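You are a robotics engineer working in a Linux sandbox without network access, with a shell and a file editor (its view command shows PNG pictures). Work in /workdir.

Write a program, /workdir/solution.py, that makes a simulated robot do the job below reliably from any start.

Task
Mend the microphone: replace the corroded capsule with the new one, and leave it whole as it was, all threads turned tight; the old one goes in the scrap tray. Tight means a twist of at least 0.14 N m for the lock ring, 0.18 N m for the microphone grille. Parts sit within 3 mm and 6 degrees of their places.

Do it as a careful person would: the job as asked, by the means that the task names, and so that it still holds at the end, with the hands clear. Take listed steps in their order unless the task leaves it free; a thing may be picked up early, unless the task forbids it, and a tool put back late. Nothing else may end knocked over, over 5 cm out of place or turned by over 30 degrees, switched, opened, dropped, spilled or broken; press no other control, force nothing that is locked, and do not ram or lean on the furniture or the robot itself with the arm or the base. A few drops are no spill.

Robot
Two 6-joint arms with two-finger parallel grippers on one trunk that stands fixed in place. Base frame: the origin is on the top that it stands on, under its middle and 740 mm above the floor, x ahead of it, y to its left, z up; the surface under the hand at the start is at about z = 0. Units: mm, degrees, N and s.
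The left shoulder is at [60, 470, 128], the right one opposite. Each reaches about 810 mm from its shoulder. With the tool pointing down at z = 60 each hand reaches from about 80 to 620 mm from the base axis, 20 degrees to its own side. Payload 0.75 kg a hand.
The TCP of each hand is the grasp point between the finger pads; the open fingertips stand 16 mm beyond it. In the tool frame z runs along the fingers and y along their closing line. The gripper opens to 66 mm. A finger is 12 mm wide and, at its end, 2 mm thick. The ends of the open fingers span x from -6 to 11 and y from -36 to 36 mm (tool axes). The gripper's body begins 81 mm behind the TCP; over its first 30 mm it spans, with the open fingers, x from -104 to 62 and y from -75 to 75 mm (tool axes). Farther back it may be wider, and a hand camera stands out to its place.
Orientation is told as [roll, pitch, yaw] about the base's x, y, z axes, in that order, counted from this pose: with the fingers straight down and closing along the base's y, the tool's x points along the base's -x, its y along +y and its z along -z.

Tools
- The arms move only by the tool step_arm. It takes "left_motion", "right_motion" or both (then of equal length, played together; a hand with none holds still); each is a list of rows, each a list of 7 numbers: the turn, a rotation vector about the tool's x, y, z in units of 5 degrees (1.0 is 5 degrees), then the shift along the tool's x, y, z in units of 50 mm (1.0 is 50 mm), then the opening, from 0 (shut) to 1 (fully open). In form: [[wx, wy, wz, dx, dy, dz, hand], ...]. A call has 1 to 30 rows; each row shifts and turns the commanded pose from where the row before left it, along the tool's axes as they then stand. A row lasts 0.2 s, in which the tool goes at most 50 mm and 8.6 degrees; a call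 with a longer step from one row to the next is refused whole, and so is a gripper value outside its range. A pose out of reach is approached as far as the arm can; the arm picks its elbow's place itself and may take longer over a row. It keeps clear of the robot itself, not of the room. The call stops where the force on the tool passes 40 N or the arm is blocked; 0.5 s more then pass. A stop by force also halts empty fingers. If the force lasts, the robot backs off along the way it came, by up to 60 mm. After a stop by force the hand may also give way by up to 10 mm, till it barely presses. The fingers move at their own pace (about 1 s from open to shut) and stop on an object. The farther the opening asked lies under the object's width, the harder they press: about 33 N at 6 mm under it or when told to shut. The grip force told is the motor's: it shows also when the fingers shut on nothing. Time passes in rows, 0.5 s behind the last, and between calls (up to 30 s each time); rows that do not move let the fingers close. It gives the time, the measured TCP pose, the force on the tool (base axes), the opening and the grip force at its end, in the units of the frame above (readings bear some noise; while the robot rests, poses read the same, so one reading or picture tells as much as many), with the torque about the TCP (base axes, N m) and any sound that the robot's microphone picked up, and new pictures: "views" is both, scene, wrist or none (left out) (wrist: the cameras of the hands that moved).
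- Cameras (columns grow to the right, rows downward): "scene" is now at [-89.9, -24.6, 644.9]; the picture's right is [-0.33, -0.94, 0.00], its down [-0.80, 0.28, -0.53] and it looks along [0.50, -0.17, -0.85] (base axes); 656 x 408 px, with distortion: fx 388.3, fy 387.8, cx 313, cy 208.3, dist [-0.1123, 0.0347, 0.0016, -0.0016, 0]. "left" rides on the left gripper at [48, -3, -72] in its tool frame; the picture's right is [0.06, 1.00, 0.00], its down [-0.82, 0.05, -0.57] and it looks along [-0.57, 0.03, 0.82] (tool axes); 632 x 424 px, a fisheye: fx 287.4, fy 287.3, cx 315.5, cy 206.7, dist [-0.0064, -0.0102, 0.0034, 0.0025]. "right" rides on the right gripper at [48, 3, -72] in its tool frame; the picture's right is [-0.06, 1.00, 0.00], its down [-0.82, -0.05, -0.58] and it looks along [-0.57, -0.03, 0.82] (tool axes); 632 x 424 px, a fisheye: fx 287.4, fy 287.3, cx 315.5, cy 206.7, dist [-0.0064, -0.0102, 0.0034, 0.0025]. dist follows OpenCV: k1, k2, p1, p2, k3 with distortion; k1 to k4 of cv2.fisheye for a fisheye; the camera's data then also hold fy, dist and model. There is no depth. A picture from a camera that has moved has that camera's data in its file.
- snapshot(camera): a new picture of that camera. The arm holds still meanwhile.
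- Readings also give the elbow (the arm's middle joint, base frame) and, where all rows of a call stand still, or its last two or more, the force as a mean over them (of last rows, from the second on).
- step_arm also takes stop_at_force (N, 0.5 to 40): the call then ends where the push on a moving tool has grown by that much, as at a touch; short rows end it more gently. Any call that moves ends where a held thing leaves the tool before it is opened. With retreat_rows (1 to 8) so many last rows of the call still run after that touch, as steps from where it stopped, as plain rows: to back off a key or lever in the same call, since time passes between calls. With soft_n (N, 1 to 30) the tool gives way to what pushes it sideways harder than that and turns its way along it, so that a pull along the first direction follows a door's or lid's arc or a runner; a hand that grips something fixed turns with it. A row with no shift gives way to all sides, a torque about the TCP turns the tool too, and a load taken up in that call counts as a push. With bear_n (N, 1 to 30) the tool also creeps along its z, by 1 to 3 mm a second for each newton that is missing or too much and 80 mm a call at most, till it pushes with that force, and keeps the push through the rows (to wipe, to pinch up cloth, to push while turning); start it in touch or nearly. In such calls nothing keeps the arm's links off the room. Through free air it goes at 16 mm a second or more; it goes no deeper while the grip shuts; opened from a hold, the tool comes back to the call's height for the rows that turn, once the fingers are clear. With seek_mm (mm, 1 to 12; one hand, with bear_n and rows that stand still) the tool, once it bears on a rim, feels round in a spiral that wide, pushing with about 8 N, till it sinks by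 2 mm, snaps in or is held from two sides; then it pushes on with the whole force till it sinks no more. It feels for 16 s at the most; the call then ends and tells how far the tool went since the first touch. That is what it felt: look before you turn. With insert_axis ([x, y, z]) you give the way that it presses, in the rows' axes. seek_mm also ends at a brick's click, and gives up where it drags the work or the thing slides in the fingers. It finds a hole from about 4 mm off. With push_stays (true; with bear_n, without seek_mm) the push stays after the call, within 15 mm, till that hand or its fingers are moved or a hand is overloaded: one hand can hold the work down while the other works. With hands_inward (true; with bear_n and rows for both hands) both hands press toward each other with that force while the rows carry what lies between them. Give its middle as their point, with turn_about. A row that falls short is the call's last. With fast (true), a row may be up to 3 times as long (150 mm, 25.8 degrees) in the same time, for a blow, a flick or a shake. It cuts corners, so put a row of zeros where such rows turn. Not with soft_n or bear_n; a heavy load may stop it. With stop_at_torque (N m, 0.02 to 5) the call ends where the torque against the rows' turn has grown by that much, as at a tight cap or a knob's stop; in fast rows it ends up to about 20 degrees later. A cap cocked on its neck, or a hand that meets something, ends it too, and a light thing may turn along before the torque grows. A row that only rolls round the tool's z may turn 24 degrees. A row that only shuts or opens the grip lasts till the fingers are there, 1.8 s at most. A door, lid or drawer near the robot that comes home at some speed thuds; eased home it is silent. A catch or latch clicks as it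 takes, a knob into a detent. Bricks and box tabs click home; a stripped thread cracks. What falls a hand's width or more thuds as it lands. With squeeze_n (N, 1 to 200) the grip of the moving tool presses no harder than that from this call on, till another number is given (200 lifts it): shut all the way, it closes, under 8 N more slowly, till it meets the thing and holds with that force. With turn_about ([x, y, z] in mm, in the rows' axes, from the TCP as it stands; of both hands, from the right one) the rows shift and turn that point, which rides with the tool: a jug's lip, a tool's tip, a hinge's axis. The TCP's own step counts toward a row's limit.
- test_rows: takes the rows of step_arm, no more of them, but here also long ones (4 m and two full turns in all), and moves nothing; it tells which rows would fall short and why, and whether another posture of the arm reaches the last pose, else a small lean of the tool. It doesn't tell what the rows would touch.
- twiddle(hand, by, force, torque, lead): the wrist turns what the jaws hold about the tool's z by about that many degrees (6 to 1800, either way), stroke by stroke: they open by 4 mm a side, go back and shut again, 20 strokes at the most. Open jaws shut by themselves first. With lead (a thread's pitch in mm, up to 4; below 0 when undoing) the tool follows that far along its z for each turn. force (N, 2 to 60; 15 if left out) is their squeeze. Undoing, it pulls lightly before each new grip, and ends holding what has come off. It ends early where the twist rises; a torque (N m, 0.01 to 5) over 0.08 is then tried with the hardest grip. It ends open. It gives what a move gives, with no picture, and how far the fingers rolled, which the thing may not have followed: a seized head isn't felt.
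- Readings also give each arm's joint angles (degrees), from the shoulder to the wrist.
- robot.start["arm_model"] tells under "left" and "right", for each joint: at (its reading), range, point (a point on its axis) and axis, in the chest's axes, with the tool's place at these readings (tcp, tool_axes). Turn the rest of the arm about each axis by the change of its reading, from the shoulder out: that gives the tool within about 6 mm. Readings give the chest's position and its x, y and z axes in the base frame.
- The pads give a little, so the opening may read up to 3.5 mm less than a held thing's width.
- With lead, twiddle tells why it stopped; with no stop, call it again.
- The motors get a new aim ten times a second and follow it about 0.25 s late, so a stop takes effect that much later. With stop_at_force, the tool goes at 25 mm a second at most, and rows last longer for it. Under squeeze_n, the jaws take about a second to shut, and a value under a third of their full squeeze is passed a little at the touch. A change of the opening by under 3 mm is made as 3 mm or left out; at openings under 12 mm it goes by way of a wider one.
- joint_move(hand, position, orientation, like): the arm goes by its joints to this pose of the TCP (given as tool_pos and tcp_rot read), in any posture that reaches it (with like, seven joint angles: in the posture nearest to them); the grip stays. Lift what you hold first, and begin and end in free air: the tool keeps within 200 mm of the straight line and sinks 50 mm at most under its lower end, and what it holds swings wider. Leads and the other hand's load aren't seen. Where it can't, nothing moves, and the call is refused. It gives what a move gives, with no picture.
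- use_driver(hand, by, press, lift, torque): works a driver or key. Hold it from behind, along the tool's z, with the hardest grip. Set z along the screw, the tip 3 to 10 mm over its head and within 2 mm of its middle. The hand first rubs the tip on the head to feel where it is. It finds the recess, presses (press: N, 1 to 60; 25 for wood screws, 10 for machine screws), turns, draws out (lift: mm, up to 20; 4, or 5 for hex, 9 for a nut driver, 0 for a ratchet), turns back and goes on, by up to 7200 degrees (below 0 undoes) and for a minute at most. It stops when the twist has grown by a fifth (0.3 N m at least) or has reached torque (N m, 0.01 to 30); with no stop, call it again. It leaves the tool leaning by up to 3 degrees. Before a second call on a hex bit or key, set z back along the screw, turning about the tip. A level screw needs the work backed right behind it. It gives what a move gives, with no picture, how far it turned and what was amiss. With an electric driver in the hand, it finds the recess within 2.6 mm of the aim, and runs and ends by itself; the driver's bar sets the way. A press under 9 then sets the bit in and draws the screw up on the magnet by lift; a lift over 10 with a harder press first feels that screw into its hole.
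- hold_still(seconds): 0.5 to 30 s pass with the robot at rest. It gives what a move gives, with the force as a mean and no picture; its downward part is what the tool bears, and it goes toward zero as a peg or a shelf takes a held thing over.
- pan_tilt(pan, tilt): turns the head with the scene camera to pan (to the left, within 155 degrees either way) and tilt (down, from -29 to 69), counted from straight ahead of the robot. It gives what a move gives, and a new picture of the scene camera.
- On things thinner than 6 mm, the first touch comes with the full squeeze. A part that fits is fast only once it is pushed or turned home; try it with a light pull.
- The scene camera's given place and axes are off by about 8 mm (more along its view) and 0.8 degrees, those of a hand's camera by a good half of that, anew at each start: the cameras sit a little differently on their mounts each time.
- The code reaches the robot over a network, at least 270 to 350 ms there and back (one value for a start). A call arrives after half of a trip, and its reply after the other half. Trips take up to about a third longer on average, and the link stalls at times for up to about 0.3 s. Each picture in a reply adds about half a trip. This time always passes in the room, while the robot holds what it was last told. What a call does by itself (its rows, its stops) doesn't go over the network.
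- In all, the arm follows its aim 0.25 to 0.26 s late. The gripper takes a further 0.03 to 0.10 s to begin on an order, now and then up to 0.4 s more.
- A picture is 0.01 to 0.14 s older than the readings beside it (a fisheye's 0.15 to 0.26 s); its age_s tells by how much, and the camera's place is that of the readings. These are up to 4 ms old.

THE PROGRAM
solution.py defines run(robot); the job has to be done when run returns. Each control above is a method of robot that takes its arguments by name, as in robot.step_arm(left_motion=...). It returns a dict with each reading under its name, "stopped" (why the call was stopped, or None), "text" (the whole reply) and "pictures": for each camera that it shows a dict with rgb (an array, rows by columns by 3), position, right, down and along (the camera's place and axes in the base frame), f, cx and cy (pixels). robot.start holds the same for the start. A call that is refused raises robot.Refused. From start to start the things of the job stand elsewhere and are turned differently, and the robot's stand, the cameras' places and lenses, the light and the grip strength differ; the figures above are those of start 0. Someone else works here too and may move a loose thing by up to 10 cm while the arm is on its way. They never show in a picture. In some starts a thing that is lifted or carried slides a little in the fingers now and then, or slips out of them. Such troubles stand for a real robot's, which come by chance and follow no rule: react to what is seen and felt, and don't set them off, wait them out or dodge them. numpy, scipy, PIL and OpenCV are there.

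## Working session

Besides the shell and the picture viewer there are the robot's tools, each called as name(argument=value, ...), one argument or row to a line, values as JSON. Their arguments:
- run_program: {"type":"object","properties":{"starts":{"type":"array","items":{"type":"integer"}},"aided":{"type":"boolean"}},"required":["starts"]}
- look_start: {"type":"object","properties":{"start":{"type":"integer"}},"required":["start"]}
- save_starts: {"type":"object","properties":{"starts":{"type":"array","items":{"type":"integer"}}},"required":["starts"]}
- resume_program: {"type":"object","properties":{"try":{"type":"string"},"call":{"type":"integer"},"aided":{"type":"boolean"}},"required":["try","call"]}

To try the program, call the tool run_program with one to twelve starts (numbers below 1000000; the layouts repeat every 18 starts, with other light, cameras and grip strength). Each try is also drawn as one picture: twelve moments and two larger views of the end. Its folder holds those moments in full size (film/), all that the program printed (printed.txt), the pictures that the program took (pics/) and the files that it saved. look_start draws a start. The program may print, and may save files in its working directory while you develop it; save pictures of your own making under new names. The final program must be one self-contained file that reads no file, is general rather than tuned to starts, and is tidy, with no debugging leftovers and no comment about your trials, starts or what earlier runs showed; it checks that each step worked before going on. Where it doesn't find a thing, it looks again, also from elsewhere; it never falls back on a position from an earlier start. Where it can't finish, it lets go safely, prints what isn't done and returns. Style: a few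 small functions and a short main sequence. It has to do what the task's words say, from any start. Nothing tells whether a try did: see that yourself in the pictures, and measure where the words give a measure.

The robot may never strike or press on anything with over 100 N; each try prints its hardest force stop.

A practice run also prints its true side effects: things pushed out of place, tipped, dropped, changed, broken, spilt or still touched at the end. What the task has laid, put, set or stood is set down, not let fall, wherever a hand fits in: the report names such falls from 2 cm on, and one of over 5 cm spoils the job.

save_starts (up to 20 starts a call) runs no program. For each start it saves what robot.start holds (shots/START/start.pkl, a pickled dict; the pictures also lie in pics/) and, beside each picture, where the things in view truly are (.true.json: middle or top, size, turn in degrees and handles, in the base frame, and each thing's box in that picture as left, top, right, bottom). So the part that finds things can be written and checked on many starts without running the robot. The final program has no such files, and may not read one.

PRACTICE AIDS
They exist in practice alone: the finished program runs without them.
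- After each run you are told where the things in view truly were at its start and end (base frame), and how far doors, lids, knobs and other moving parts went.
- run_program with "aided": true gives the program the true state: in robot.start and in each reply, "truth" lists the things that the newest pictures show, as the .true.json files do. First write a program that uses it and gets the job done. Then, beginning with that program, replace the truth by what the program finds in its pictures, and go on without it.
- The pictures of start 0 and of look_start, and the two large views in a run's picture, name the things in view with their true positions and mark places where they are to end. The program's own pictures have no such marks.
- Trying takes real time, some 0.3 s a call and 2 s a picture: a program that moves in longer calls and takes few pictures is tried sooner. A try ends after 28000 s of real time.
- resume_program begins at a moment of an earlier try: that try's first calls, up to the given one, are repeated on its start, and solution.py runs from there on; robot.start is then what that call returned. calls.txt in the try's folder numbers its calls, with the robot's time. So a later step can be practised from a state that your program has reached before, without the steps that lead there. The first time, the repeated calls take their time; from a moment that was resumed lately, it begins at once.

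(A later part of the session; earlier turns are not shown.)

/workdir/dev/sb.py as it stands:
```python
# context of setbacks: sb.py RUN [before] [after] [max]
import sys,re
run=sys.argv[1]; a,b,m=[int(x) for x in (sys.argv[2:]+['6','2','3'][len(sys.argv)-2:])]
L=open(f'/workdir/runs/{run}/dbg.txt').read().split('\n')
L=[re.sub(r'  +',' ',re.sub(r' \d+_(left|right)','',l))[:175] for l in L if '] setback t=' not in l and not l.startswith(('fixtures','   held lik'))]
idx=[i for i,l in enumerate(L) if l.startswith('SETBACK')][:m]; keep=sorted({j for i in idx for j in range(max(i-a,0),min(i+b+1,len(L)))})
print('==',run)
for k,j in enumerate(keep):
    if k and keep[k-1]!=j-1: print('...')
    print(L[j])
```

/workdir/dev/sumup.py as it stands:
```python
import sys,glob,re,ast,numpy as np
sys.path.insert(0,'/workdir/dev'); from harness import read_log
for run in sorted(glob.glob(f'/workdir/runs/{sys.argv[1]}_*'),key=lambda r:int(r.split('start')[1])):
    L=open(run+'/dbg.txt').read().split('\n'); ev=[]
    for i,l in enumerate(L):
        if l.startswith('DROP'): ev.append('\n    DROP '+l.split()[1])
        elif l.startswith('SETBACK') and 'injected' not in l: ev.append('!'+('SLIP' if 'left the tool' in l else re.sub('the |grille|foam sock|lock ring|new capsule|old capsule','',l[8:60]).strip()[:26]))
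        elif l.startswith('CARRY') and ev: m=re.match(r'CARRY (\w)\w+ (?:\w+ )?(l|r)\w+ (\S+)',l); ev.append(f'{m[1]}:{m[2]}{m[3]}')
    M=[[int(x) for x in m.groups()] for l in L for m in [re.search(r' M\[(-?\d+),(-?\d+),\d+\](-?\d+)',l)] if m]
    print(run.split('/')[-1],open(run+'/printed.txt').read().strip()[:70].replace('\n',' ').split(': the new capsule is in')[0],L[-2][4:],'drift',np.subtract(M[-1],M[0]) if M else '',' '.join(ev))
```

```bash
cd /workdir; python dev/sumup.py 038 | cut -c1-330
```

```text
038_start36 Not done: the lock ring can't be brought to its place: the lock ring i calls 577 sim 1230.4 cpu 47 drift [0 0 0] 
    DROP grille f:r0 
    DROP foam l:r0 
    DROP lock o:r0 
    DROP old o:r0 n:l-15 l:r0 
    DROP lock l:l135 !isn't where it was l:l135 !isn't where it was l:l135 !isn't where it was l:l135 !isn't where it was l:l135 !isn't where it was l:l135 !isn't where it was l:l135 !isn't where it was l:l135 !isn't where it was l:l135 !isn't where it was l:l135 !isn't where it was l:l135 !isn't where it was l:l135 !isn't where
038_start37 Done calls 596 sim 1172.0 cpu 36 drift [ 0  0 -1] 
    DROP foam l:l0 
    DROP lock o:r-15 n:l0 l:l45 !isn't where it was l:l120 !isn't where it was l:l45 l:l0 f:l0 g:l0
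038_start38 Done calls 611 sim 1100.0 cpu 31 drift [-1  0  0] 
    DROP old o:rend o:r45 o:r0 n:l0 l:l0 
    DROP lock l:l0 f:l0 g:l0 !isn't where it was g:l0
038_start39 Not done: the old capsule can't be found calls 298 sim 599.0 cpu 28 drift [0 0 0] 
    DROP lock o:r0 !isn't on microphone
038_start40 Done calls 610 sim 1142.3 cpu 32 drift [0 0 0] 
    DROP foam l:r0 o:r0 n:l90 
    DROP new n:l135 n:l45 n:l-15 l:r0 f:r0 
    DROP foam f:r-45 g:r0 
    DROP grille g:r0 g:r0
038_start41 Not done: the grille can't be brought to its place: the grille isn't w calls 661 sim 1210.4 cpu 104 drift [ 1 -1 -1] 
    DROP lock o:r0 n:l0 l:r-30 l:r0 f:r0 g:r0 
    DROP grille g:r45 !isn't where it was g:r45 !isn't where it was g:r45 !isn't where it was g:r45 !isn't where it was g:r45 !isn't where it was g:r45 !isn't where it was g:r45 !isn't where it was g:r45 !isn't where it was g:r45 !isn't where it was g:r45 !isn't where it was g:r45 !isn't where it was g:r45 g:r0
038_start44 Not done: the old capsule can't be brought to its place: no hand can g calls 406 sim 827.4 cpu 37 drift [-1 -1  1] 
    DROP grille f:r-15 l:r0 o:r0 
    DROP old !no hand can get at !no hand can get at !no hand can get at !no hand can get at !no hand can get at !no hand can get at !no hand can get at !no hand can get at !no hand can get at !no hand can get at !no hand can get at !no hand can get at !no hand can get at
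038_start45 Not done: the lock ring can't be brought to its place: the lock ring i calls 1382 sim 2716.5 cpu 84 drift [-2 -1  2] 
    DROP grille f:r0 
    DROP foam l:r0 o:r0 
    DROP old o:rend o:r45 o:r0 n:r0 l:r0 
    DROP lock l:r135 !no hand pose suits l:r135 !isn't where it was l:r90 !isn't where it was l:r0 !isn't on microphone l:r-90 !isn't where it was l:r0 !isn't on microphone l:r90 l:r45 !isn't where it was l:r45 l:r0 !isn't where it was l:r135 !isn't where it was l:r45 !isn't where it was l:r45
038_start46 Done calls 876 sim 1625.5 cpu 46 drift [0 0 0] 
    DROP foam l:l0 o:l-30 
    DROP old o:r90 o:r45 !isn't where it was o:r45 o:r0 n:l0 l:l0 !fingers missed l:l0 f:l-30 
    DROP foam f:l90 f:l45 f:l0 g:l0 
    DROP grille g:r45 !isn't where it was g:l45 !hand met something on its  g:l90 !no hand pose suits g:l-45 !isn't where it was g:l135 g:l45 g:l0
038_start52 Done calls 701 sim 1323.1 cpu 33 drift [0 0 0] 
    DROP grille g:l0 f:l0 l:l0 o:r-15 n:l0 
    DROP new n:l90 
    DROP new n:l-135 n:l90 n:l45 n:l0 l:l0 f:l0 
    DROP foam f:l0 g:l0
```

```bash
cd /workdir && f() { grep -A$3 "$2" runs/038_start$1/dbg.txt | tail -$3 | grep -v "setback t=" | grep -E "CARRY|REST|  part|SETBACK|blob|mounted|in hand|closed|lowered" | sed 's/  */ /g' | cut -c1-170 | head -$4; echo; }; f 36 "DROP lock" 60 9; f 39 "DROP lock" 60 9; f 41 "DROP grille" 60 12; f 45 "DROP lock" 330 75
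```

```text
SETBACK injected
 blob [ 92. -120. 0.] 0.83586025
REST lock ring 334 3 near [ 92. -120.] est 1.66 [ 95.2 -118.76 7.51] [ 0. 0. -1.] true ([98.0, -119.0, 7.0], 180)
CARRY lock ring left 135 [ 95.2 -118.76 15.01] [ 0. 0. -1.] -> [234.39 156.08 27.5 ] [-0.85 0.52 0. ]
 part lock ring score 0.87 flipped 0.86 [ 93.61 -126.57 15.01] [ 0. 0. -1.] moved [-1.59 -7.81]
SETBACK the lock ring isn't where it was
REST lock ring 353 3 near [ 95.2 -118.76] est 1.67 [ 95.36 -118.7 7.85] [ 0. 0. -1.] true ([98.0, -119.0, 7.0], 180)
CARRY lock ring left 135 [ 95.36 -118.7 15.35] [ 0. 0. -1.] -> [234.39 156.08 27.5 ] [-0.85 0.52 0. ]
 part lock ring score 0.79 flipped 0.78 [ 92.62 -125.33 15.35] [ 0. 0. -1.] moved [-2.74 -6.63]

SETBACK injected
 blob [112. 224. 0.] 0.22444995
REST lock ring 167 3 near [112. 224.] est 0.07 [ 87.71 246.54 15.41] [ 0. 0. -1.] true None
 mounted lock ring 0 likeness 0.99 edges 0.31 [-0.2 -0.04 7.19]
 mounted lock ring 8 likeness 1.0 edges 0.26 [-0.42 -0.09 8.78]
 mounted lock ring 16 likeness 0.43 edges 0.22 [ 0.09 0.02 22.64]
 blob [ 92. 272. 0.] 0.12672162
REST lock ring 203 3 near [ 92. 272.] est 0.12 [ 86.59 263.8 9. ] [0. 0. 1.] true ([150.0, 42.0, 139.0], 36)
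 blob [388. 312. 0.] 0.11235313

SETBACK injected
 blob [ 40. -88. 0.] 0.7705679
REST grille 435 3 near [ 40. -88.] est 1.11 [ 39.68 -80.86 27.23] [-0.12 -0.99 0. ] true ([45.0, -80.0, 26.0], 90)
CARRY grille right 45 [ 43.75 -47.1 27.23] [-0.12 -0.99 0. ] -> [ 96. -136. 0.] [0. 0. 1.]
 part grille score 0.72 flipped 0 [ 43.48 -46.29 27.23] [-0.14 -0.99 0. ] moved [-0.26 0.81]
SETBACK the grille isn't where it was
REST grille 446 3 near [ 43.75 -47.1 ] est 1.37 [ 39.22 -80.66 27.33] [-0.09 -1. 0. ] true ([45.0, -80.0, 26.0], 90)
CARRY grille right 45 [ 42.11 -46.79 27.33] [-0.09 -1. 0. ] -> [ 96. -136. 0.] [0. 0. 1.]
 part grille score 0.7 flipped 0 [ 43.25 -46.02 27.33] [-0.14 -0.99 0. ] moved [1.14 0.77]
SETBACK the grille isn't where it was
REST grille 456 3 near [ 42.11 -46.79] est 1.34 [ 39.14 -80.68 26.91] [-0.1 -1. 0. ] true ([45.0, -80.0, 26.0], 90)
CARRY grille right 45 [ 42.4 -46.84 26.91] [-0.1 -1. 0. ] -> [ 96. -136. 0.] [0. 0. 1.]

SETBACK injected
 blob [ 376. -144. 0.] 0.72522223
REST lock ring 377 3 near [ 376. -144.] est 1.62 [ 374.1 -141.58 8.08] [ 0. 0. -1.] true ([371.0, -139.0, 7.0], 180)
CARRY lock ring right 135 [ 374.1 -141.58 15.58] [ 0. 0. -1.] -> [ 301.92 -220.75 19. ] [-0.26 -0.97 0. ]
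 part lock ring score 1.46 flipped 1.03 [ 374.07 -141.95 15.58] [ 0. 0. -1.] moved [-0.03 -0.37]
[388] closed on lock ring t=730 r p=[ 371.8 -148.3 20.7] tw=114 F=[-1.3 -1.7 1.6] Tz=0.03 w=37.2 g=22.8 
SETBACK no hand pose suits the lock ring
 in hand lock ring 0.38 shift [ 0.28 0.84 -4.71] pitch -8.6 ('true-tcp', array([ -0.83, 9.15, -13.7 ]), 180)
CARRY lock ring right 135 [ 374.07 -141.95 15.58] [ 0. 0. -1.] -> [ 298.03 -220.76 19. ] [ 0.26 -0.97 0. ]
 in hand lock ring 0.42 shift [ 2.55 0.16 -10.37] pitch -6.7 ('true-tcp', array([ 1.07, -11.28, -6.85]), 89)
[397] lowered -0.2 t=746 r p=[ 297. -216.4 25.5] tw=26 F=[-4.6 -5.3 5.4] Tz=-0.01 w=37.2 g=22.7 
 part lock ring score 0.94 flipped 0 [ 288.62 -223.44 19. ] [ 0.2 -0.98 0. ] moved [-9.42 -2.68]
SETBACK the lock ring isn't where it was
REST lock ring 412 3 near [ 298.03 -220.76] est 1.06 [ 294.65 -231.08 17.25] [ 0.26 -0.97 0. ] true ([292.0, -229.0, 18.0], 90)
 blob [ 296. -228. 0.] 0.36328673
REST lock ring 432 3 near [ 296. -228.] est 0.97 [ 295.38 -231.13 17.24] [ 0.25 -0.97 0. ] true ([292.0, -229.0, 18.0], 90)
 mounted lock ring 0 likeness 0.84 edges 0.35 [ 1.13 -0.29 -3.47]
 mounted lock ring 8 likeness 0.73 edges 0.36 [ 1.15 -0.29 -1.56]
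 mounted lock ring 16 likeness 0.3 edges 0.23 [ 0.47 -0.12 13.64]
 blob [ 296. -224. 0.] 0.32427257
REST lock ring 468 3 near [ 296. -224.] est 1.0 [ 294.01 -231.54 16.35] [-0.24 0.97 0. ] true ([292.0, -229.0, 18.0], 90)
 blob [-76. 124. 0.] 0.13841552
REST lock ring 481 3 near [-76. 124.] est -0.08 [-102.49 144.95 36.35] [-0.8 0.6 0. ] true ([292.0, -229.0, 18.0], 90)
 blob [396. 212. 0.] 0.1325118
REST lock ring 493 3 near [396. 212.] est 0.39 [ 849.4 417.89 -146. ] [0. 0. 1.] true ([292.0, -229.0, 18.0], 90)
 blob [ 140. -260. 0.] 0.13248508
REST lock ring 507 3 near [ 140. -260.] est 0.32 [ 131.62 -259.73 29.08] [0.11 0.99 0. ] true ([292.0, -229.0, 18.0], 90)
 mounted lock ring 0 likeness 0.73 edges 0.32 [ 1.23 -0.27 -1.8 ]
 mounted lock ring 8 likeness 0.63 edges 0.31 [ 0.39 -0.09 1.86]
 mounted lock ring 16 likeness 0.29 edges 0.29 [ 0.61 -0.13 13.71]
CARRY lock ring right 90 [ 295.79 -238.82 16.35] [-0.24 0.97 0. ] -> [ 301.37 -234.77 19. ] [-0.72 -0.7 0. ]
 part lock ring score 0.97 flipped 0 [ 293.24 -239.74 16.35] [-0.16 0.99 0. ] moved [-2.56 -0.92]
[525] closed on lock ring t=1024 r p=[ 292.3 -229.1 25.9] tw=-132 F=[-2.9 -2.9 -0.4] Tz=0.03 w=35.3 g=22.2 
 in hand lock ring 0.39 shift [ 5.53 -1.87 -7.64] pitch 2.1 ('true-tcp', array([-1.9 , 3.9 , -8.17]), 90)
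[532] lowered -0.5 t=1038 r p=[ 294.2 -241.3 28.1] tw=-5 F=[ 1.2 -0.6 1.8] Tz=0.03 w=35.3 g=22.3 
 part lock ring score 1.01 flipped 0 [ 299.71 -234.12 19. ] [-0.64 -0.76 0. ] moved [-1.66 0.65]
SETBACK the lock ring isn't where it was
REST lock ring 549 3 near [ 301.37 -234.77] est 0.97 [ 295.32 -239.24 17.66] [-0.65 -0.76 0. ] true ([292.0, -237.0, 18.0], 90)
 blob [ 296. -240. 0.] 0.4482182
REST lock ring 573 3 near [ 296. -240.] est 0.99 [ 295.6 -239.58 17.8 ] [-0.65 -0.76 0. ] true ([292.0, -237.0, 18.0], 90)
 mounted lock ring 0 likeness 0.81 edges 0.41 [ 1.17 -0.33 -4.73]
CARRY lock ring right 0 [152.56 -84.98 111.5 ] [0. 0. 1.] -> [152.56 -84.98 114.7 ] [0. 0. 1.]
 mounted lock ring 0 likeness 0.72 edges 0.32 [ 1.36 -0.37 -2.72]
 mounted lock ring 8 likeness 0.69 edges 0.36 [ 1.32 -0.36 -0.68]
 mounted lock ring 16 likeness 0.32 edges 0.3 [ 0.39 -0.11 13.62]
SETBACK the lock ring isn't on the microphone
 blob [ -20. -348. 0.] 0.46173212
REST lock ring 603 3 near [ -20. -348.] est 0.14 [ 20.41 -381.42 19.09] [ 0.66 -0.75 0. ] true None
 mounted lock ring 0 likeness 0.7 edges 0.34 [ 1.1 -0.17 -0.79]
 mounted lock ring 8 likeness 0.7 edges 0.38 [ 1.06 -0.17 -0.1 ]
 mounted lock ring 16 likeness 0.26 edges 0.28 [ 0.64 -0.1 14.11]
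 blob [ 300. -240. 0.] 0.39142337
REST lock ring 644 3 near [ 300. -240.] est 1.02 [ 295.64 -239.66 17.59] [0.65 0.76 0. ] true ([292.0, -237.0, 18.0], 90)
 blob [ -80. -340. 0.] 0.16851476
REST lock ring 658 3 near [ -80. -340.] est -0.21 [ -98.93 -357.56 22.7 ] [ 0. 0. -1.] true ([292.0, -237.0, 18.0], 90)
 blob [ 140. -260. 0.] 0.1285572
REST lock ring 673 3 near [ 140. -260.] est 0.32 [ 132.32 -262.56 27.83] [ 0.24 -0.97 0. ] true ([292.0, -237.0, 18.0], 90)
 blob [ 336. -364. 0.] 0.109086305
REST lock ring 688 3 near [ 336. -364.] est -0.14 [ 362.82 -347.57 10.37] [0. 0. 1.] true ([292.0, -237.0, 18.0], 90)
 mounted lock ring 0 likeness 0.78 edges 0.33 [ 1.01 -0.27 -3.79]
 mounted lock ring 8 likeness 0.72 edges 0.36 [ 0.91 -0.25 -1.08]
 mounted lock ring 16 likeness 0.32 edges 0.28 [ 0.36 -0.1 13.88]
CARRY lock ring right -90 [ 290.79 -245.38 17.59] [0.65 0.76 0. ] -> [ 297.38 -238.77 19. ] [-0.72 -0.7 0. ]
 part lock ring score 0.99 flipped 0 [ 289.14 -244.15 17.59] [0.57 0.82 0. ] moved [-1.65 1.23]
[706] closed on lock ring t=1385 r p=[ 295.9 -236.4 27. ] tw=5 F=[-2.4 -2.5 0.9] Tz=0.05 w=34.8 g=21.5 
 in hand lock ring 0.44 shift [-1.24 0.26 0.1 ] pitch -1.9 ('true-tcp', array([-0.4 , 2.42, -9.36]), 90)
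[713] lowered -0.5 t=1400 r p=[ 288.3 -244.7 27.7] tw=160 F=[-2. -0.9 0.9] Tz=-0.03 w=34.8 g=21.8 
 part lock ring score 1.0 flipped 0 [ 299.06 -240.59 19. ] [-0.76 -0.65 0. ] moved [ 1.69 -1.82]
SETBACK the lock ring isn't where it was
REST lock ring 731 3 near [ 297.38 -238.77] est 1.05 [ 292.95 -246.02 16.53] [0.73 0.68 0. ] true ([290.0, -244.0, 18.0], 90)
 blob [ -24. -348. 0.] 0.45826805
REST lock ring 751 3 near [ -24. -348.] est -0.19 [ -55.22 -385.46 -4.24] [ 0. 0. -1.] true None
 mounted lock ring 0 likeness 0.88 edges 0.34 [ 1.45 -0.21 -8.05]
 mounted lock ring 8 likeness 0.7 edges 0.39 [ 1.14 -0.17 0.02]
 mounted lock ring 16 likeness 0.31 edges 0.28 [ 0.64 -0.09 13.38]
```

```bash
cd /workdir && grep -A32 "DROP old" runs/038_start36/dbg.txt | grep -v "setback t=" | sed 's/  */ /g; s/M\[.*O\[/O[/' | cut -c1-150; grep -A140 "DROP lock" runs/038_start39/dbg.txt | grep -E "REST|CARRY" | cut -c1-150; python dev/sb.py 038_start46 4 1 20 | tail -42 | sed 's/M\[.*G\[/G[/' | cut -c1-150
```

```text
DROP old capsule [ 227.96 -194.91 207.83]
SETBACK injected
 [230] 271_right O[237,-166,22]-92
 [234] 275_right O[237,-166,22]-92
 [238] 280_right O[237,-166,22]-92
 [242] 284_right O[237,-166,22]-92
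 rest old capsule 1.26 0.57 0.30 0.30 0.27 0.30
REST old capsule 242 3 near [ 227.96 -195.01] est 1.26 [ 235.06 -165.06 22.64] [0. 0. 1.] true ([237.0, -166.0, 22.0], 0)
 inspect old capsule [ 227.96 -195.01 0. ] -> 1.26 [ 235.06 -165.06 4.39] [0. 0. 1.]
CARRY old capsule right 0 [ 235.06 -165.06 4.39] [0. 0. 1.] -> [ 228. -196. 4.] [0. 0. 1.]
 [246] 288_right O[237,-166,22]-92
 part old capsule score 0.99 flipped 0.74 [ 233.97 -165.02 4.39] [0. 0. 1.] moved [-1.09 0.04]
[250] closed on old capsule t=518 r p=[ 233.5 -164.5 40.2] tw=-0 F=[ 1.1 -0.2 4. ] Tz=0.02 w=20.5 g=19.2 
 [254] 297_right O[231,-196,88]-91
 in hand old capsule 0.52 shift [ 5.3 0.21 -6.26] pitch 2.1 ('true-tcp', array([ 2.76, -1.24, -17.87]), 0)
 tray 0.85 0.0
[255] entry t=526 r p=[ 229. -195.1 51.8] tw=2 F=[0. 0.4 1.3] Tz=0.05 w=20.5 g=19.0 
[257] lowered 0.3 t=529 r p=[ 228.6 -195.6 40.1] tw=2 F=[ 0.3 -0.8 6.2] Tz=0.04 w=20.5 g=19.3 
 [260] 303_right O[231,-196,22]-91
 part old capsule score 1.04 flipped 0.73 [ 228.81 -194.86 4. ] [0. 0. 1.] moved [0.81 1.14]
 [265] 308_left O[231,-196,22]-91
 [269] 313_left O[231,-196,22]-91
 [273] 317_left O[231,-196,22]-91
 rest new capsule 1.29 0.59 0.14 0.12 0.08 0.15
REST new capsule 273 3 near [ 88. 116.] est 1.29 [ 86.89 112.28 20.25] [0. 0. 1.] true ([91.0, 113.0, 18.0], 0)
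 inspect new capsule [ 88. 116. 0.] -> 1.29 [ 86.89 112.28 2. ] [0. 0. 1.]
CARRY new capsule left -15 [ 86.89 112.28 2. ] [0. 0. 1.] -> [270.8 -4.71 109. ] [0. 0. 1.]
 [277] 321_left O[231,-196,22]-91
 part new capsule score 1.54 flipped 0.64 [ 87.08 112.38 2. ] [0. 0. 1.] moved [0.18 0.1 ]
[281] closed on new capsule t=578 l p=[ 86.1 115.3 37.6] tw=5 F=[-0.4 0.7 4.5] Tz=0.0 w=20.5 g=17.9 
 [284] 329_left O[231,-196,22]-91
REST lock ring 167 3 near [112. 224.] est 0.07 [ 87.71 246.54  15.41] [ 0.  0. -1.] true None
REST lock ring 203 3 near [ 92. 272.] est 0.12 [ 86.59 263.8    9.  ] [0. 0. 1.] true ([150.0, 42.0, 139.0], 36)
REST lock ring 215 3 near [388. 312.] est 0.65 [383.84 310.74  10.4 ] [ 1. -0.  0.] true ([150.0, 42.0, 139.0], 36)
REST lock ring 228 3 near [380. 212.] est 0.59 [380.79 216.49  11.56] [0. 0. 1.] true ([150.0, 42.0, 139.0], 36)
REST lock ring 241 3 near [404.  92.] est 0.46 [402.88  91.12  -8.61] [0. 0. 1.] true ([150.0, 42.0, 139.0], 36)
CARRY old capsule right 0 [150.93  36.42 109.  ] [0. 0. 1.] -> [ 180. -136.    4.] [0. 0. 1.]
REST old capsule 269 3 near [120. 160.] est -0.15 [ 93.94 131.03  23.83] [ 0.  0. -1.] true ([151.0, 39.0, 127.0], 0)
...
 [478] G[167,19,34]-11 O[156,-125,22]157
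 part foam sock score 1.83 flipped 1.27 [235.31 90.1 0.22] [0. 0. 1.] moved [ 1.32 -0.19]
[491] closed on foam sock t=906 l p=[232.8 94.2 23.8] tw=23 F=[ 0.1 -0.7 1.2] Tz=-0.02 w=33.2 g=0.8 
DROP foam sock [318.42 60.67 208.52]
SETBACK injected
 [496] G[167,19,34]-11 O[156,-125,22]157
...
 [598] G[167,19,34]-11 O[156,-125,22]157
 part grille score 1.32 flipped 0.49 [176.1 18.71 0. ] [0. 0. 1.] moved [0.08 0.33]
[604] closed on grille t=1110 l p=[176.5 19.5 32.8] tw=-3 F=[-1.1 2. 4.7] Tz=0.01 w=50.5 g=16.4 
DROP grille [318.31 55.94 213.36]
SETBACK injected
 [609] G[246,-16,26]-172/90 O[156,-127,22]156
...
 inspect grille [256. -28. 0.] -> 1.21 [248.52 17.43 25.78] [ 0.16 -0.99 0. ]
CARRY grille right 45 [248.52 17.43 25.78] [ 0.16 -0.99 0. ] -> [296. -96. 0.] [0. 0. 1.]
 [633] G[246,-16,26]-172/90 O[156,-127,22]156
 part grille score 0.4 flipped 0 [247.84 42.78 25.78] [ 0.07 -1. 0. ] moved [-0.68 25.35]
SETBACK the grille isn't where it was
 [638] G[246,-16,26]-172/90 O[156,-127,22]156
...
 inspect grille [248.52 17.43 25.78] -> 1.18 [260.07 -45.73 20.79] [-0.24 0.97 0. ]
CARRY grille left 45 [260.07 -45.73 20.79] [-0.24 0.97 0. ] -> [180. 8. 0.] [0. 0. 1.]
 [650] G[246,-16,26]-172/90
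 part grille score 0.82 flipped 0 [261.43 -48.85 20.79] [-0.16 0.99 0. ] moved [ 1.36 -3.12]
SETBACK the hand met something on its way to the grille
 [660] G[246,-18,26]-158/90 O[156,-127,22]156
...
 inspect grille [261.43 -48.85 20.79] -> 1.04 [239.36 13.17 26.1 ] [ 0.43 -0.9 0. ]
CARRY grille left 90 [239.36 13.17 26.1 ] [ 0.43 -0.9 0. ] -> [188.55 -24.91 26.3 ] [-0.25 0.97 0. ]
 [674] G[246,-18,26]-158/90 O[156,-127,22]156
 part grille score 0.92 flipped 0 [241.01 14.79 26.1 ] [ 0.4 -0.92 0. ] moved [1.65 1.62]
SETBACK no hand pose suits the grille
 [678] G[246,-18,26]-158/90 O[156,-127,22]156
...
[702] entry t=1324 l p=[179.4 20.3 41.1] tw=-106 F=[ 2.8 -5.2 -4.6] Tz=-0.1 w=50.2 g=17.7 
[704] lowered 4.3 t=1326 l p=[180.6 18.7 34.7] tw=-114 F=[-2. 6.1 6.9] Tz=0.11 w=50.2 g=16.5 
 [707] G[173,6,34]-22/180 O[156,-127,22]156
 part grille score 0.16 flipped 1.32 [182.8 2.28 0. ] [0. 0. 1.] moved [ 2.8 -5.72]
SETBACK the grille isn't where it was
 [711] G[173,6,34]-22/180 O[156,-127,22]156
```

```bash
cd /workdir; wc -l src/*; cat src/head.txt; cat src/f_job.py
```

```text
  114 src/a_geometry.py
  207 src/b_arms.py
  125 src/c_calibration.py
  253 src/d_vision.py
  229 src/e_bench.py
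  409 src/f_job.py
    6 src/head.txt
 1343 total
"""Replace a microphone's corroded capsule.

The hand cameras are first calibrated on the bench's wood grain. Grille, foam sock and lock ring come off and are
parked, the old capsule goes to the scrap tray, and the new capsule and the parked parts go on in reverse order.
Each step is checked by sight or by feel; after a setback the part is looked for and the step is tried again.
"""
# ---------------------------------------------------------------- taking and putting

SLANTS = (0, -15, -30, -45)


def hand_points(opening):
    """Points on the outside of a hand, in its tool's axes."""
    fingers = [(x, side * (opening / 2 + 3 + 35 * t), 16 - 97 * t)
               for t in np.linspace(0, 1, 6) for x in (-6 - 10 * t, 11 + 10 * t) for side in (-1, 1)]
    body = [(x, y, z) for x in np.linspace(-104, 62, 8) for y in np.linspace(-75, 75, 7) for z in (-81, -120)
            if np.hypot(x, y) < 112]
    return np.vstack([fingers, body, [(70, 0, -65)], circle(45, -170, 8), circle(45, -220, 8)])


class Grasp(NamedTuple):
    """A held part's foot and axis in the tool's axes, and what the jaws read on it."""
    foot: np.ndarray
    axis: np.ndarray
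    width: float


def slanted(part, slant):
    """The grasp round a part's side in which its top leans toward the camera by an angle."""
    axis = np.array([np.sin(np.radians(slant)), 0, -np.cos(np.radians(slant))])
    return Grasp([0, 0, 9] - axis * (part.hold - 9), axis, part.width)


def grasps(part, before, after):
    """Grasps, best first, that serve to bring a part from one tilt to another."""
    for extra, sign in product((*SLANTS, 30, 45) if before == after else (0,), (1, -1) if before == 90 else (1,)):
        yield slanted(part, sign * ((before + after) / 2 + extra))
    if before == after == 90 and part.height < 50:
        yield from (Grasp(np.array([0, -sign * part.height / 2, 9]), np.array([0, sign, 0.0]), part.height - 2) for sign in (1, -1))


def hand_for(bench, arm, part, grasp, foot, axis, like=None):
    """The easiest hand pose that has a held part at a place."""
    middle, options = foot + axis * part.height / 2, []
    steep = 0.97 if part.pitch and apart(foot, bench.mic) < 20 else 0.55
    for spin in range(0, 360, 10):
        axes = frame_of(axis) @ turn(UP * spin) @ frame_of(grasp.axis).T
        if axes[2, 2] < -steep and abs(axes[2, 1]) < (part.radius - 8) / 35:
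            p = foot - axes @ grasp.foot
            gap = bench.clearance(part, middle, p + hand_points(grasp.width + 18) @ axes.T)
            away = np.linalg.norm(turn_of((arm.down(p, 0) if like is None else like).T @ axes))
            if gap > (6 if like is None else 1):
                options.append((away + (10 * max(0, 20 - gap) + 100 * abs(axes[2, 1])) * (like is None), p, axes))
    for _, p, axes in sorted(options, key=lambda option: option[0]):
        if all(arm.solve(at, axes, 36 if like is None else 22) is not None for at in (p, level(p, max(SAFE, p[2] + HOVER)))):
            return p, axes
    raise Setback(f"no hand pose suits the {part.name}")


def suits(bench, arm, part, grasp, foot, axis):
    with suppress(Setback):
        return hand_for(bench, arm, part, grasp, foot, axis)


def rests(bench, arm, part, spots, tilt):
    """Ways to set a part down at some spots: upright, or else so that it can be righted from there."""
    for spot in spots:
        if tilt == 0:
            yield spot, UP
        elif tilt == 180 and suits(bench, arm, part, slanted(part, 135), spot + UP * part.height, -UP):
            yield spot + UP * part.height, -UP
        for heading in (0, 30, -30, 60, -60, 90, -90) * (tilt == 90):
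            axis = turn(UP * (arm.bearing(spot) + heading)) @ [-1.0, 0, 0]
            foot = spot + UP * part.radius - axis * part.height / 2
            if suits(bench, arm, part, slanted(part, 45), foot, axis):
                yield foot, axis


def carries(bench, part, goal):
    """Carries that bring a part toward standing at a goal, best first: arm, grasp and the places it may go to."""
    arms = [part.holder] if part.holder else bench.nearest_arms(part.foot)
    tilt, takers = 90 - 90 * round(part.axis[2]), []
    if not (tilt or part.holder or part.askew):
        yield from ((arm, slanted(part, slant), [(goal, UP)]) for slant in SLANTS for arm in arms)
        arms = bench.nearest_arms(goal)
        takers = arms[:1]
    for after, arm in product(sorted({max(tilt - 90, 0), tilt}), arms):
        spots = [spot for spot in bench.free_spots({arm, *takers}, part, part.foot)
                 if all(any(suits(bench, taker, part, slanted(part, slant), spot, UP) for slant in SLANTS) for taker in takers)]
        for grasp in [part.grasp] if part.holder else grasps(part, tilt, after):
            yield arm, grasp, rests(bench, arm, part, spots, after)


def plan_carry(bench, part, goal):
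    """The best carry that a hand can do; each second pick that fails moves on to another arm or grasp."""
    plans, choice = {}, part.misses // 2
    for arm, grasp, places in carries(bench, part, goal):
        if (arm, *grasp.axis) not in plans and (part.holder or suits(bench, arm, part, grasp, part.foot, part.axis)):
            if place := next((place for place in places if suits(bench, arm, part, grasp, *place)), None):
                plans[arm, *grasp.axis] = arm, grasp, *place
            if len(plans) > choice:
                break
    if not plans:
        part.known, part.misses = False, part.misses + 1
        raise Setback(f"no hand can get at the {part.name}")
    return list(plans.values())[choice % len(plans)]


def hover(p, axes, at_mic):
    """The place to look from before a hand goes down; a slanted one draws back to see the microphone's foot."""
    return p + UP * HOVER - level(axes[:, 2], 0) * (p[2] + HOVER) * at_mic


def close_on(arm, part, squeeze):
    """Shut the fingers on a part; gives how much wider than its grasp they stay."""
    excess = arm.grip(0, squeeze_n=squeeze) - part.grasp.width
    show(arm, 'closed on ' + part.name)  # dbg
    if not -part.give() < excess < 5:
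        raise Setback(f"the fingers missed the {part.name}")
    return excess


def grip_true(arm, part):
    """Grip a part across two of its flats and without squashing it, if a few tries allow."""
    flat = part.flat * (part.grasp.axis[2] < -0.99)
    for _ in range(3):
        if -3 < close_on(arm, part, part.squeeze) < (1 if flat else 5):
            return
        arm.grip(part.grasp.width + 12)
        arm.roll(-np.copysign(flat / 4, arm.twist()))
    close_on(arm, part, part.squeeze)


def pick(bench, arm, part, grasp):
    """Take a part from the bench or off the microphone."""
    p, axes = hand_for(bench, arm, part, grasp, part.foot, part.axis)
    arm.opening, part.grasp, part.known = min(1.0, (grasp.width + 20) / 66), grasp, False
    arm.travel(hover(p, axes, part.mounted), axes)
    (bench.sight_mounted if part.mounted else bench.sight_part)(arm.look(), part)
    part.misses += 1
    p, axes = hand_for(bench, arm, part, grasp, part.foot, part.axis, like=axes)
    half = part.height / 2 if part.axis[2] else part.radius
    p[2] += max(0, part.middle()[2] - half + 2.5 - (p + hand_points(grasp.width) @ axes.T)[:, 2].min())
    arm.settle(level(p, part.middle()[2] + half + 22), axes, 2.0)
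    if not arm.descend(p, axes, 16.0):
        raise Setback(f"the hand met something on its way to the {part.name}")
    if part.mounted and part.pitch:
        unscrew(bench, arm, part)
    else:
        arm.settle(p, axes, 0.8, 8)
        grip_true(arm, part)
        p, axes = arm.pose()
        foot = axes.T @ (part.foot - p)
        axis = axes.T @ part.axis
        foot[1], axis[1] = grasp.foot[1], grasp.axis[1]
        part.grasp = Grasp(foot, unit(axis), grasp.width)
    part.holder, part.misses, part.laid = arm, 0, False
    if part.mounted:
        part.mounted = False
        arm.rise(bench.mic_top() + 6 + part.hold, 14.0)


def sight_held(view, part):
    """Check that a part is still in the fingers, and measure a ring that has slid in them."""
    (p, axes), grasp = view.tool, part.grasp
    if part.holder.width() < grasp.width - part.give() - 1:
        part.foot, part.holder = level(p, 0), None
        raise Setback(f"the {part.name} slipped out")
    ways = np.r_[np.c_[axes.T, np.zeros((3, 3))], [[0, 0, 0, *axes[:, 1]]]]
    quality, foot, axis = fit_round([view], part.marks(), view.in_hand(grasp.foot), axes @ grasp.axis, ways, (12, 6, 3, 2))
    foot, axis = axes.T @ (foot - p), axes.T @ axis
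    dbg('   in hand', part.name, round(quality, 2), 'shift', foot - grasp.foot, 'pitch', np.degrees(np.arcsin(np.cross(grasp.axis, axis)[1])).round(1), truth_in_hand(view, part))  # dbg
    if len(part.marks()) > 1 and quality > 0.65:
        part.grasp = Grasp(foot, axis, grasp.width)


def lower(arm, p, axes):
    """Ease a held part down, wiggling it where it catches; gives how far above its place it stays."""
    for _ in range(3):
        with suppress(Setback):
            if arm.descend(p + UP * 2, axes, 10.0):
                arm.move(p - UP / 2, axes, 4.0)
        show(arm, f'lowered {arm.pose()[0][2] - p[2]:.1f}')  # dbg
        if arm.pose()[0][2] < p[2] + 6:
            break
        arm.roll(12, step=6)
        arm.roll(-12, step=6)
    return arm.pose()[0][2] - p[2]


def hook_on(bench, arm, part, axes):
    """Hook a soft sock over the capsule's edge, swing it upright and let it slide down between the fingers."""
    for aside, above, lean in ((5, 9, 18), (5, -1, 18), (-2, -2.5, 10), (-1, -7, 0)):
        leant = turn(axes[:, 1] * -lean) @ axes
        p = level(bench.mic, bench.mic_top() + above) + np.cross(UP, axes[:, 1]) * aside - leant @ part.grasp.foot
        if above > 0:
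            arm.settle(p, leant, 0.6, 10)
        else:
            with suppress(Setback):
                arm.move(p, leant, 3.0)
                arm.learn_sag()
    show(arm, 'hooked')  # dbg
    arm.grip(part.width + 6)


def smooth_down(bench, part):
    """Pinch the sock and stroke it down, from another side each time, till it is seen to sit."""
    arm, p = bench.nearest_arms(bench.mic)[0], level(bench.mic, part.seat + part.hold)
    bench.use(arm)
    for twist in (90, 0, 45, -45):
        axes, arm.opening = arm.down(p, twist), 1.0
        arm.travel(p + UP * HOVER, axes)
        arm.settle(p + UP * 38, axes, 2.0)
        arm.settle(p + UP * 10, axes, 1.0)
        arm.grip(0, squeeze_n=part.squeeze)
        with suppress(Setback):
            arm.move(p, axes, 3.0)
        show(arm, 'stroked')  # dbg
        arm.grip(part.width + 6)
        arm.grip(66)
        arm.rise(p[2] + HOVER)
        if bench.sight_mounted(arm.look(), part):
            return True
    return False


def put(bench, part, foot, axis):
    """Set a held part down, on the microphone or elsewhere, and see that it is there."""
    arm, on_mic = part.holder, apart(foot, bench.mic) < 20
    p, axes = hand_for(bench, arm, part, part.grasp, foot, axis)
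    arm.travel(hover(p, axes, on_mic), axes)
    view = arm.look()
    sight_held(view, part)
    if on_mic:
        bench.sight_mic(view, (12, 6, 3, 2))
        foot = level(bench.mic, foot[2])
    elif bench.in_tray(foot):
        bench.sight_tray(view)
    p, axes = hand_for(bench, arm, part, part.grasp, foot, axis, like=axes)
    if on_mic and part.soft:
        hook_on(bench, arm, part, axes)
    else:
        arm.settle(p + UP * (bench.mic_top() + 7 - foot[2] if on_mic else 12), axes, 0.6 if on_mic else 3.0, 10)
        show(arm, 'entry')  # dbg
        if lower(arm, p, axes) > (part.leeway if on_mic else 15):
            bench.room[apart(BENCH, foot) < 30], bench.in_doubt = 0, not on_mic
            raise Setback(f"the {part.name} doesn't go down")
    arm.grip(part.grasp.width + 20)
    part.foot, part.axis, part.mounted, part.holder, part.askew, part.laid = foot, axis, on_mic, None, False, True
    if on_mic and part.pitch:
        screw(bench, arm, part)
    arm.rise(p[2] + HOVER)
    if on_mic and axes[2, 2] > -0.97:
        arm.move(hover(p, axes, on_mic), axes, 25.0)
    if not on_mic:
        bench.sight_part(arm.look(), part)
    elif not (smooth_down(bench, part) if part.soft else bench.sight_mounted(arm.look(), part)):
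        raise Setback(f"the {part.name} isn't seated")
    part.known = True


# ---------------------------------------------------------------- threads

def regrip(bench, arm, part, rise, back, squeeze):
    """Let go, roll back by as many whole flats as an angle holds, and take the part again at its very middle.

    The hand then bears down a little, so that the microphone keeps its footing.
    """
    arm.grip(part.width + 17)
    arm.roll(int(back / part.flat) * part.flat)
    bench.sight_mic(arm.look())
    arm.settle(level(bench.mic, part.seat + rise + part.hold), arm.down(bench.mic), 0.6, 12)
    close_on(arm, part, squeeze)
    p, axes = arm.pose()
    arm.move(p - UP * 1.5, axes)


def unscrew(bench, arm, part):
    """Undo a part stroke by stroke till it lifts off and the microphone stays standing."""
    for stroke in range(8):
        regrip(bench, arm, part, min(stroke, 3) * part.pitch, -168 - arm.twist(), LIGHT if stroke else part.squeeze)
        if stroke == 0:
            arm.roll(50, step=10)
        arm.roll(166 - arm.twist(), step=16, squeeze_n=LIGHT)
        show(arm, 'unscrewed')  # dbg
        if stroke >= 3:
            close_on(arm, part, part.squeeze)
            p, axes = level(bench.mic, arm.pose()[0][2]), arm.down(bench.mic)
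            arm.move(p + UP * 14, axes, 4.0)
            raised = fit_round([arm.look()], FOOT, bench.mic, ways=np.eye(6)[:3])[1][2]
            show(arm, f'pulled, foot at {raised:.1f}')  # dbg
            if raised < 2.5:
                arm.learn_sag()
                return
            arm.move(p, axes, 4.0)
    raise Unfinished(f"the {part.name} doesn't come off")


def tighten(bench, arm, part, idle):
    """Turn on in small steps with a firm grip; True if the twist shows the thread to be tight."""
    regrip(bench, arm, part, 0, 90 * (arm.twist() < -135), part.squeeze)
    for _ in range(9):
        arm.roll(-3)
        twist = arm.read("ft_torque")[2] - idle
        show(arm, f'tighten {twist:.2f}')  # dbg
        if twist > part.twist + 0.18:
            break
    return twist > part.twist + 0.1


def screw(bench, arm, part):
    """Run a part down its thread with a light grip, then make it tight; one that binds early is not forced."""
    turned, idle = 0.0, []
    arm.settle(level(part.foot, part.foot[2] + part.hold), arm.down(bench.mic), 2.5)
    for _ in range(9):
        late = turned > 700
        regrip(bench, arm, part, max(3 - turned / 330, 0) * part.pitch, 168 - arm.twist(), MEDIUM if late else LIGHT)
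        before = arm.twist()
        stopped = arm.roll(-162 - before, -part.pitch - 1.5, step=8 if late else 12, stop_at_torque=0.12 if late else 0.2)["stopped"]
        turned += before - arm.twist()
        show(arm, f'screwed {turned:.0f}')  # dbg
        if not stopped:
            idle.append(arm.read("ft_torque")[2])
        elif turned > 800 and tighten(bench, arm, part, np.median(idle or [0.1])):
            arm.grip(part.width + 17)
            return
    raise Setback(f"the {part.name} doesn't run down its thread")


# ---------------------------------------------------------------- the job

def locate(bench, part):
    """Make sure of where a part is, with empty hands open; what isn't known is looked for."""
    if part.holder:
        with suppress(Setback):
            sight_held(part.holder.look(), part)
    for arm in bench.arms:
        if arm is not part.holder and arm.opening * 66 < part.width:
            arm.grip(part.width + 20)
        if apart(arm.pose()[0], bench.mic) < 30:
            arm.rise(SAFE, 14.0)
    if bench.in_doubt:
        bench.look_again(SURVEY[:3])
    if part.lost() and apart(part.foot, bench.mic) > 40:
        bench.inspect(part, part.foot)
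    if part.lost():
        bench.search(part)
    if part.mounted:
        part.foot = level(bench.mic, part.seat)


def bring(bench, part, goal, there):
    """Carry a part toward the place that goal() gives till it is seen to be there(), looking anew after each setback."""
    setback = None
    for _ in range(14):
        try:
            locate(bench, part)
            if part.known and there():
                return
            arm, grasp, foot, axis = plan_carry(bench, part, goal())
            dbg('CARRY', part.name, arm.side, 'end' if abs(grasp.axis[1]) > 0.5 else round(np.degrees(np.arctan2(grasp.axis[0], -grasp.axis[2]))), part.foot, part.axis, '->', foot, axis)  # dbg
            if not part.holder:
                bench.use(arm)
                pick(bench, arm, part, grasp)
            put(bench, part, foot, axis)
        except Setback as error:
            setback = error
            dbg('SETBACK', setback)  # dbg
            for arm in bench.arms: show(arm, 'setback')  # dbg
    raise Unfinished(f"the {part.name} can't be brought to its place: {setback}")


def park(bench, part):
    bring(bench, part, lambda: next(bench.free_spots(bench.nearest_arms(bench.mic)[:1], part, bench.mic)), lambda: not part.mounted)


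def scrap(bench, part):
    """One that has fallen into the tray is taken up again and set down, if a hand can get at it."""
    bring(bench, part, lambda: level(bench.tray, TRAY_FLOOR), lambda: bench.in_tray(part.middle()) and (part.laid or part.misses > 1))


def mount(bench, part):
    bring(bench, part, lambda: level(bench.mic, part.seat + 3.2 * part.pitch), lambda: part.mounted)


def withdraw(bench):
    """Set down what is still held, and take the hands away."""
    for part in bench.parts:
        if part.holder:
            with suppress(Unfinished):
                park(bench, part)
    for arm in bench.arms:
        with suppress(Setback):
            arm.grip(66)
            arm.rise(SAFE)
    with suppress(Setback):
        bench.use(None)


def run(robot):
    bench = Bench(robot)
    grille, foam, ring, old, new = bench.parts
    try:
        bench.start()
        for part in (grille, foam, ring):
            park(bench, part)
        scrap(bench, old)
        for part in (new, ring, foam, grille):
            mount(bench, part)
        bench.in_doubt, old.known = True, False
        scrap(bench, old)
        print("Done: the new capsule is in, both threads are tight and the old capsule is in the scrap tray.")
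    except (Unfinished, Setback, robot.Refused) as reason:
        print("Not done:", reason)
    withdraw(bench)
```

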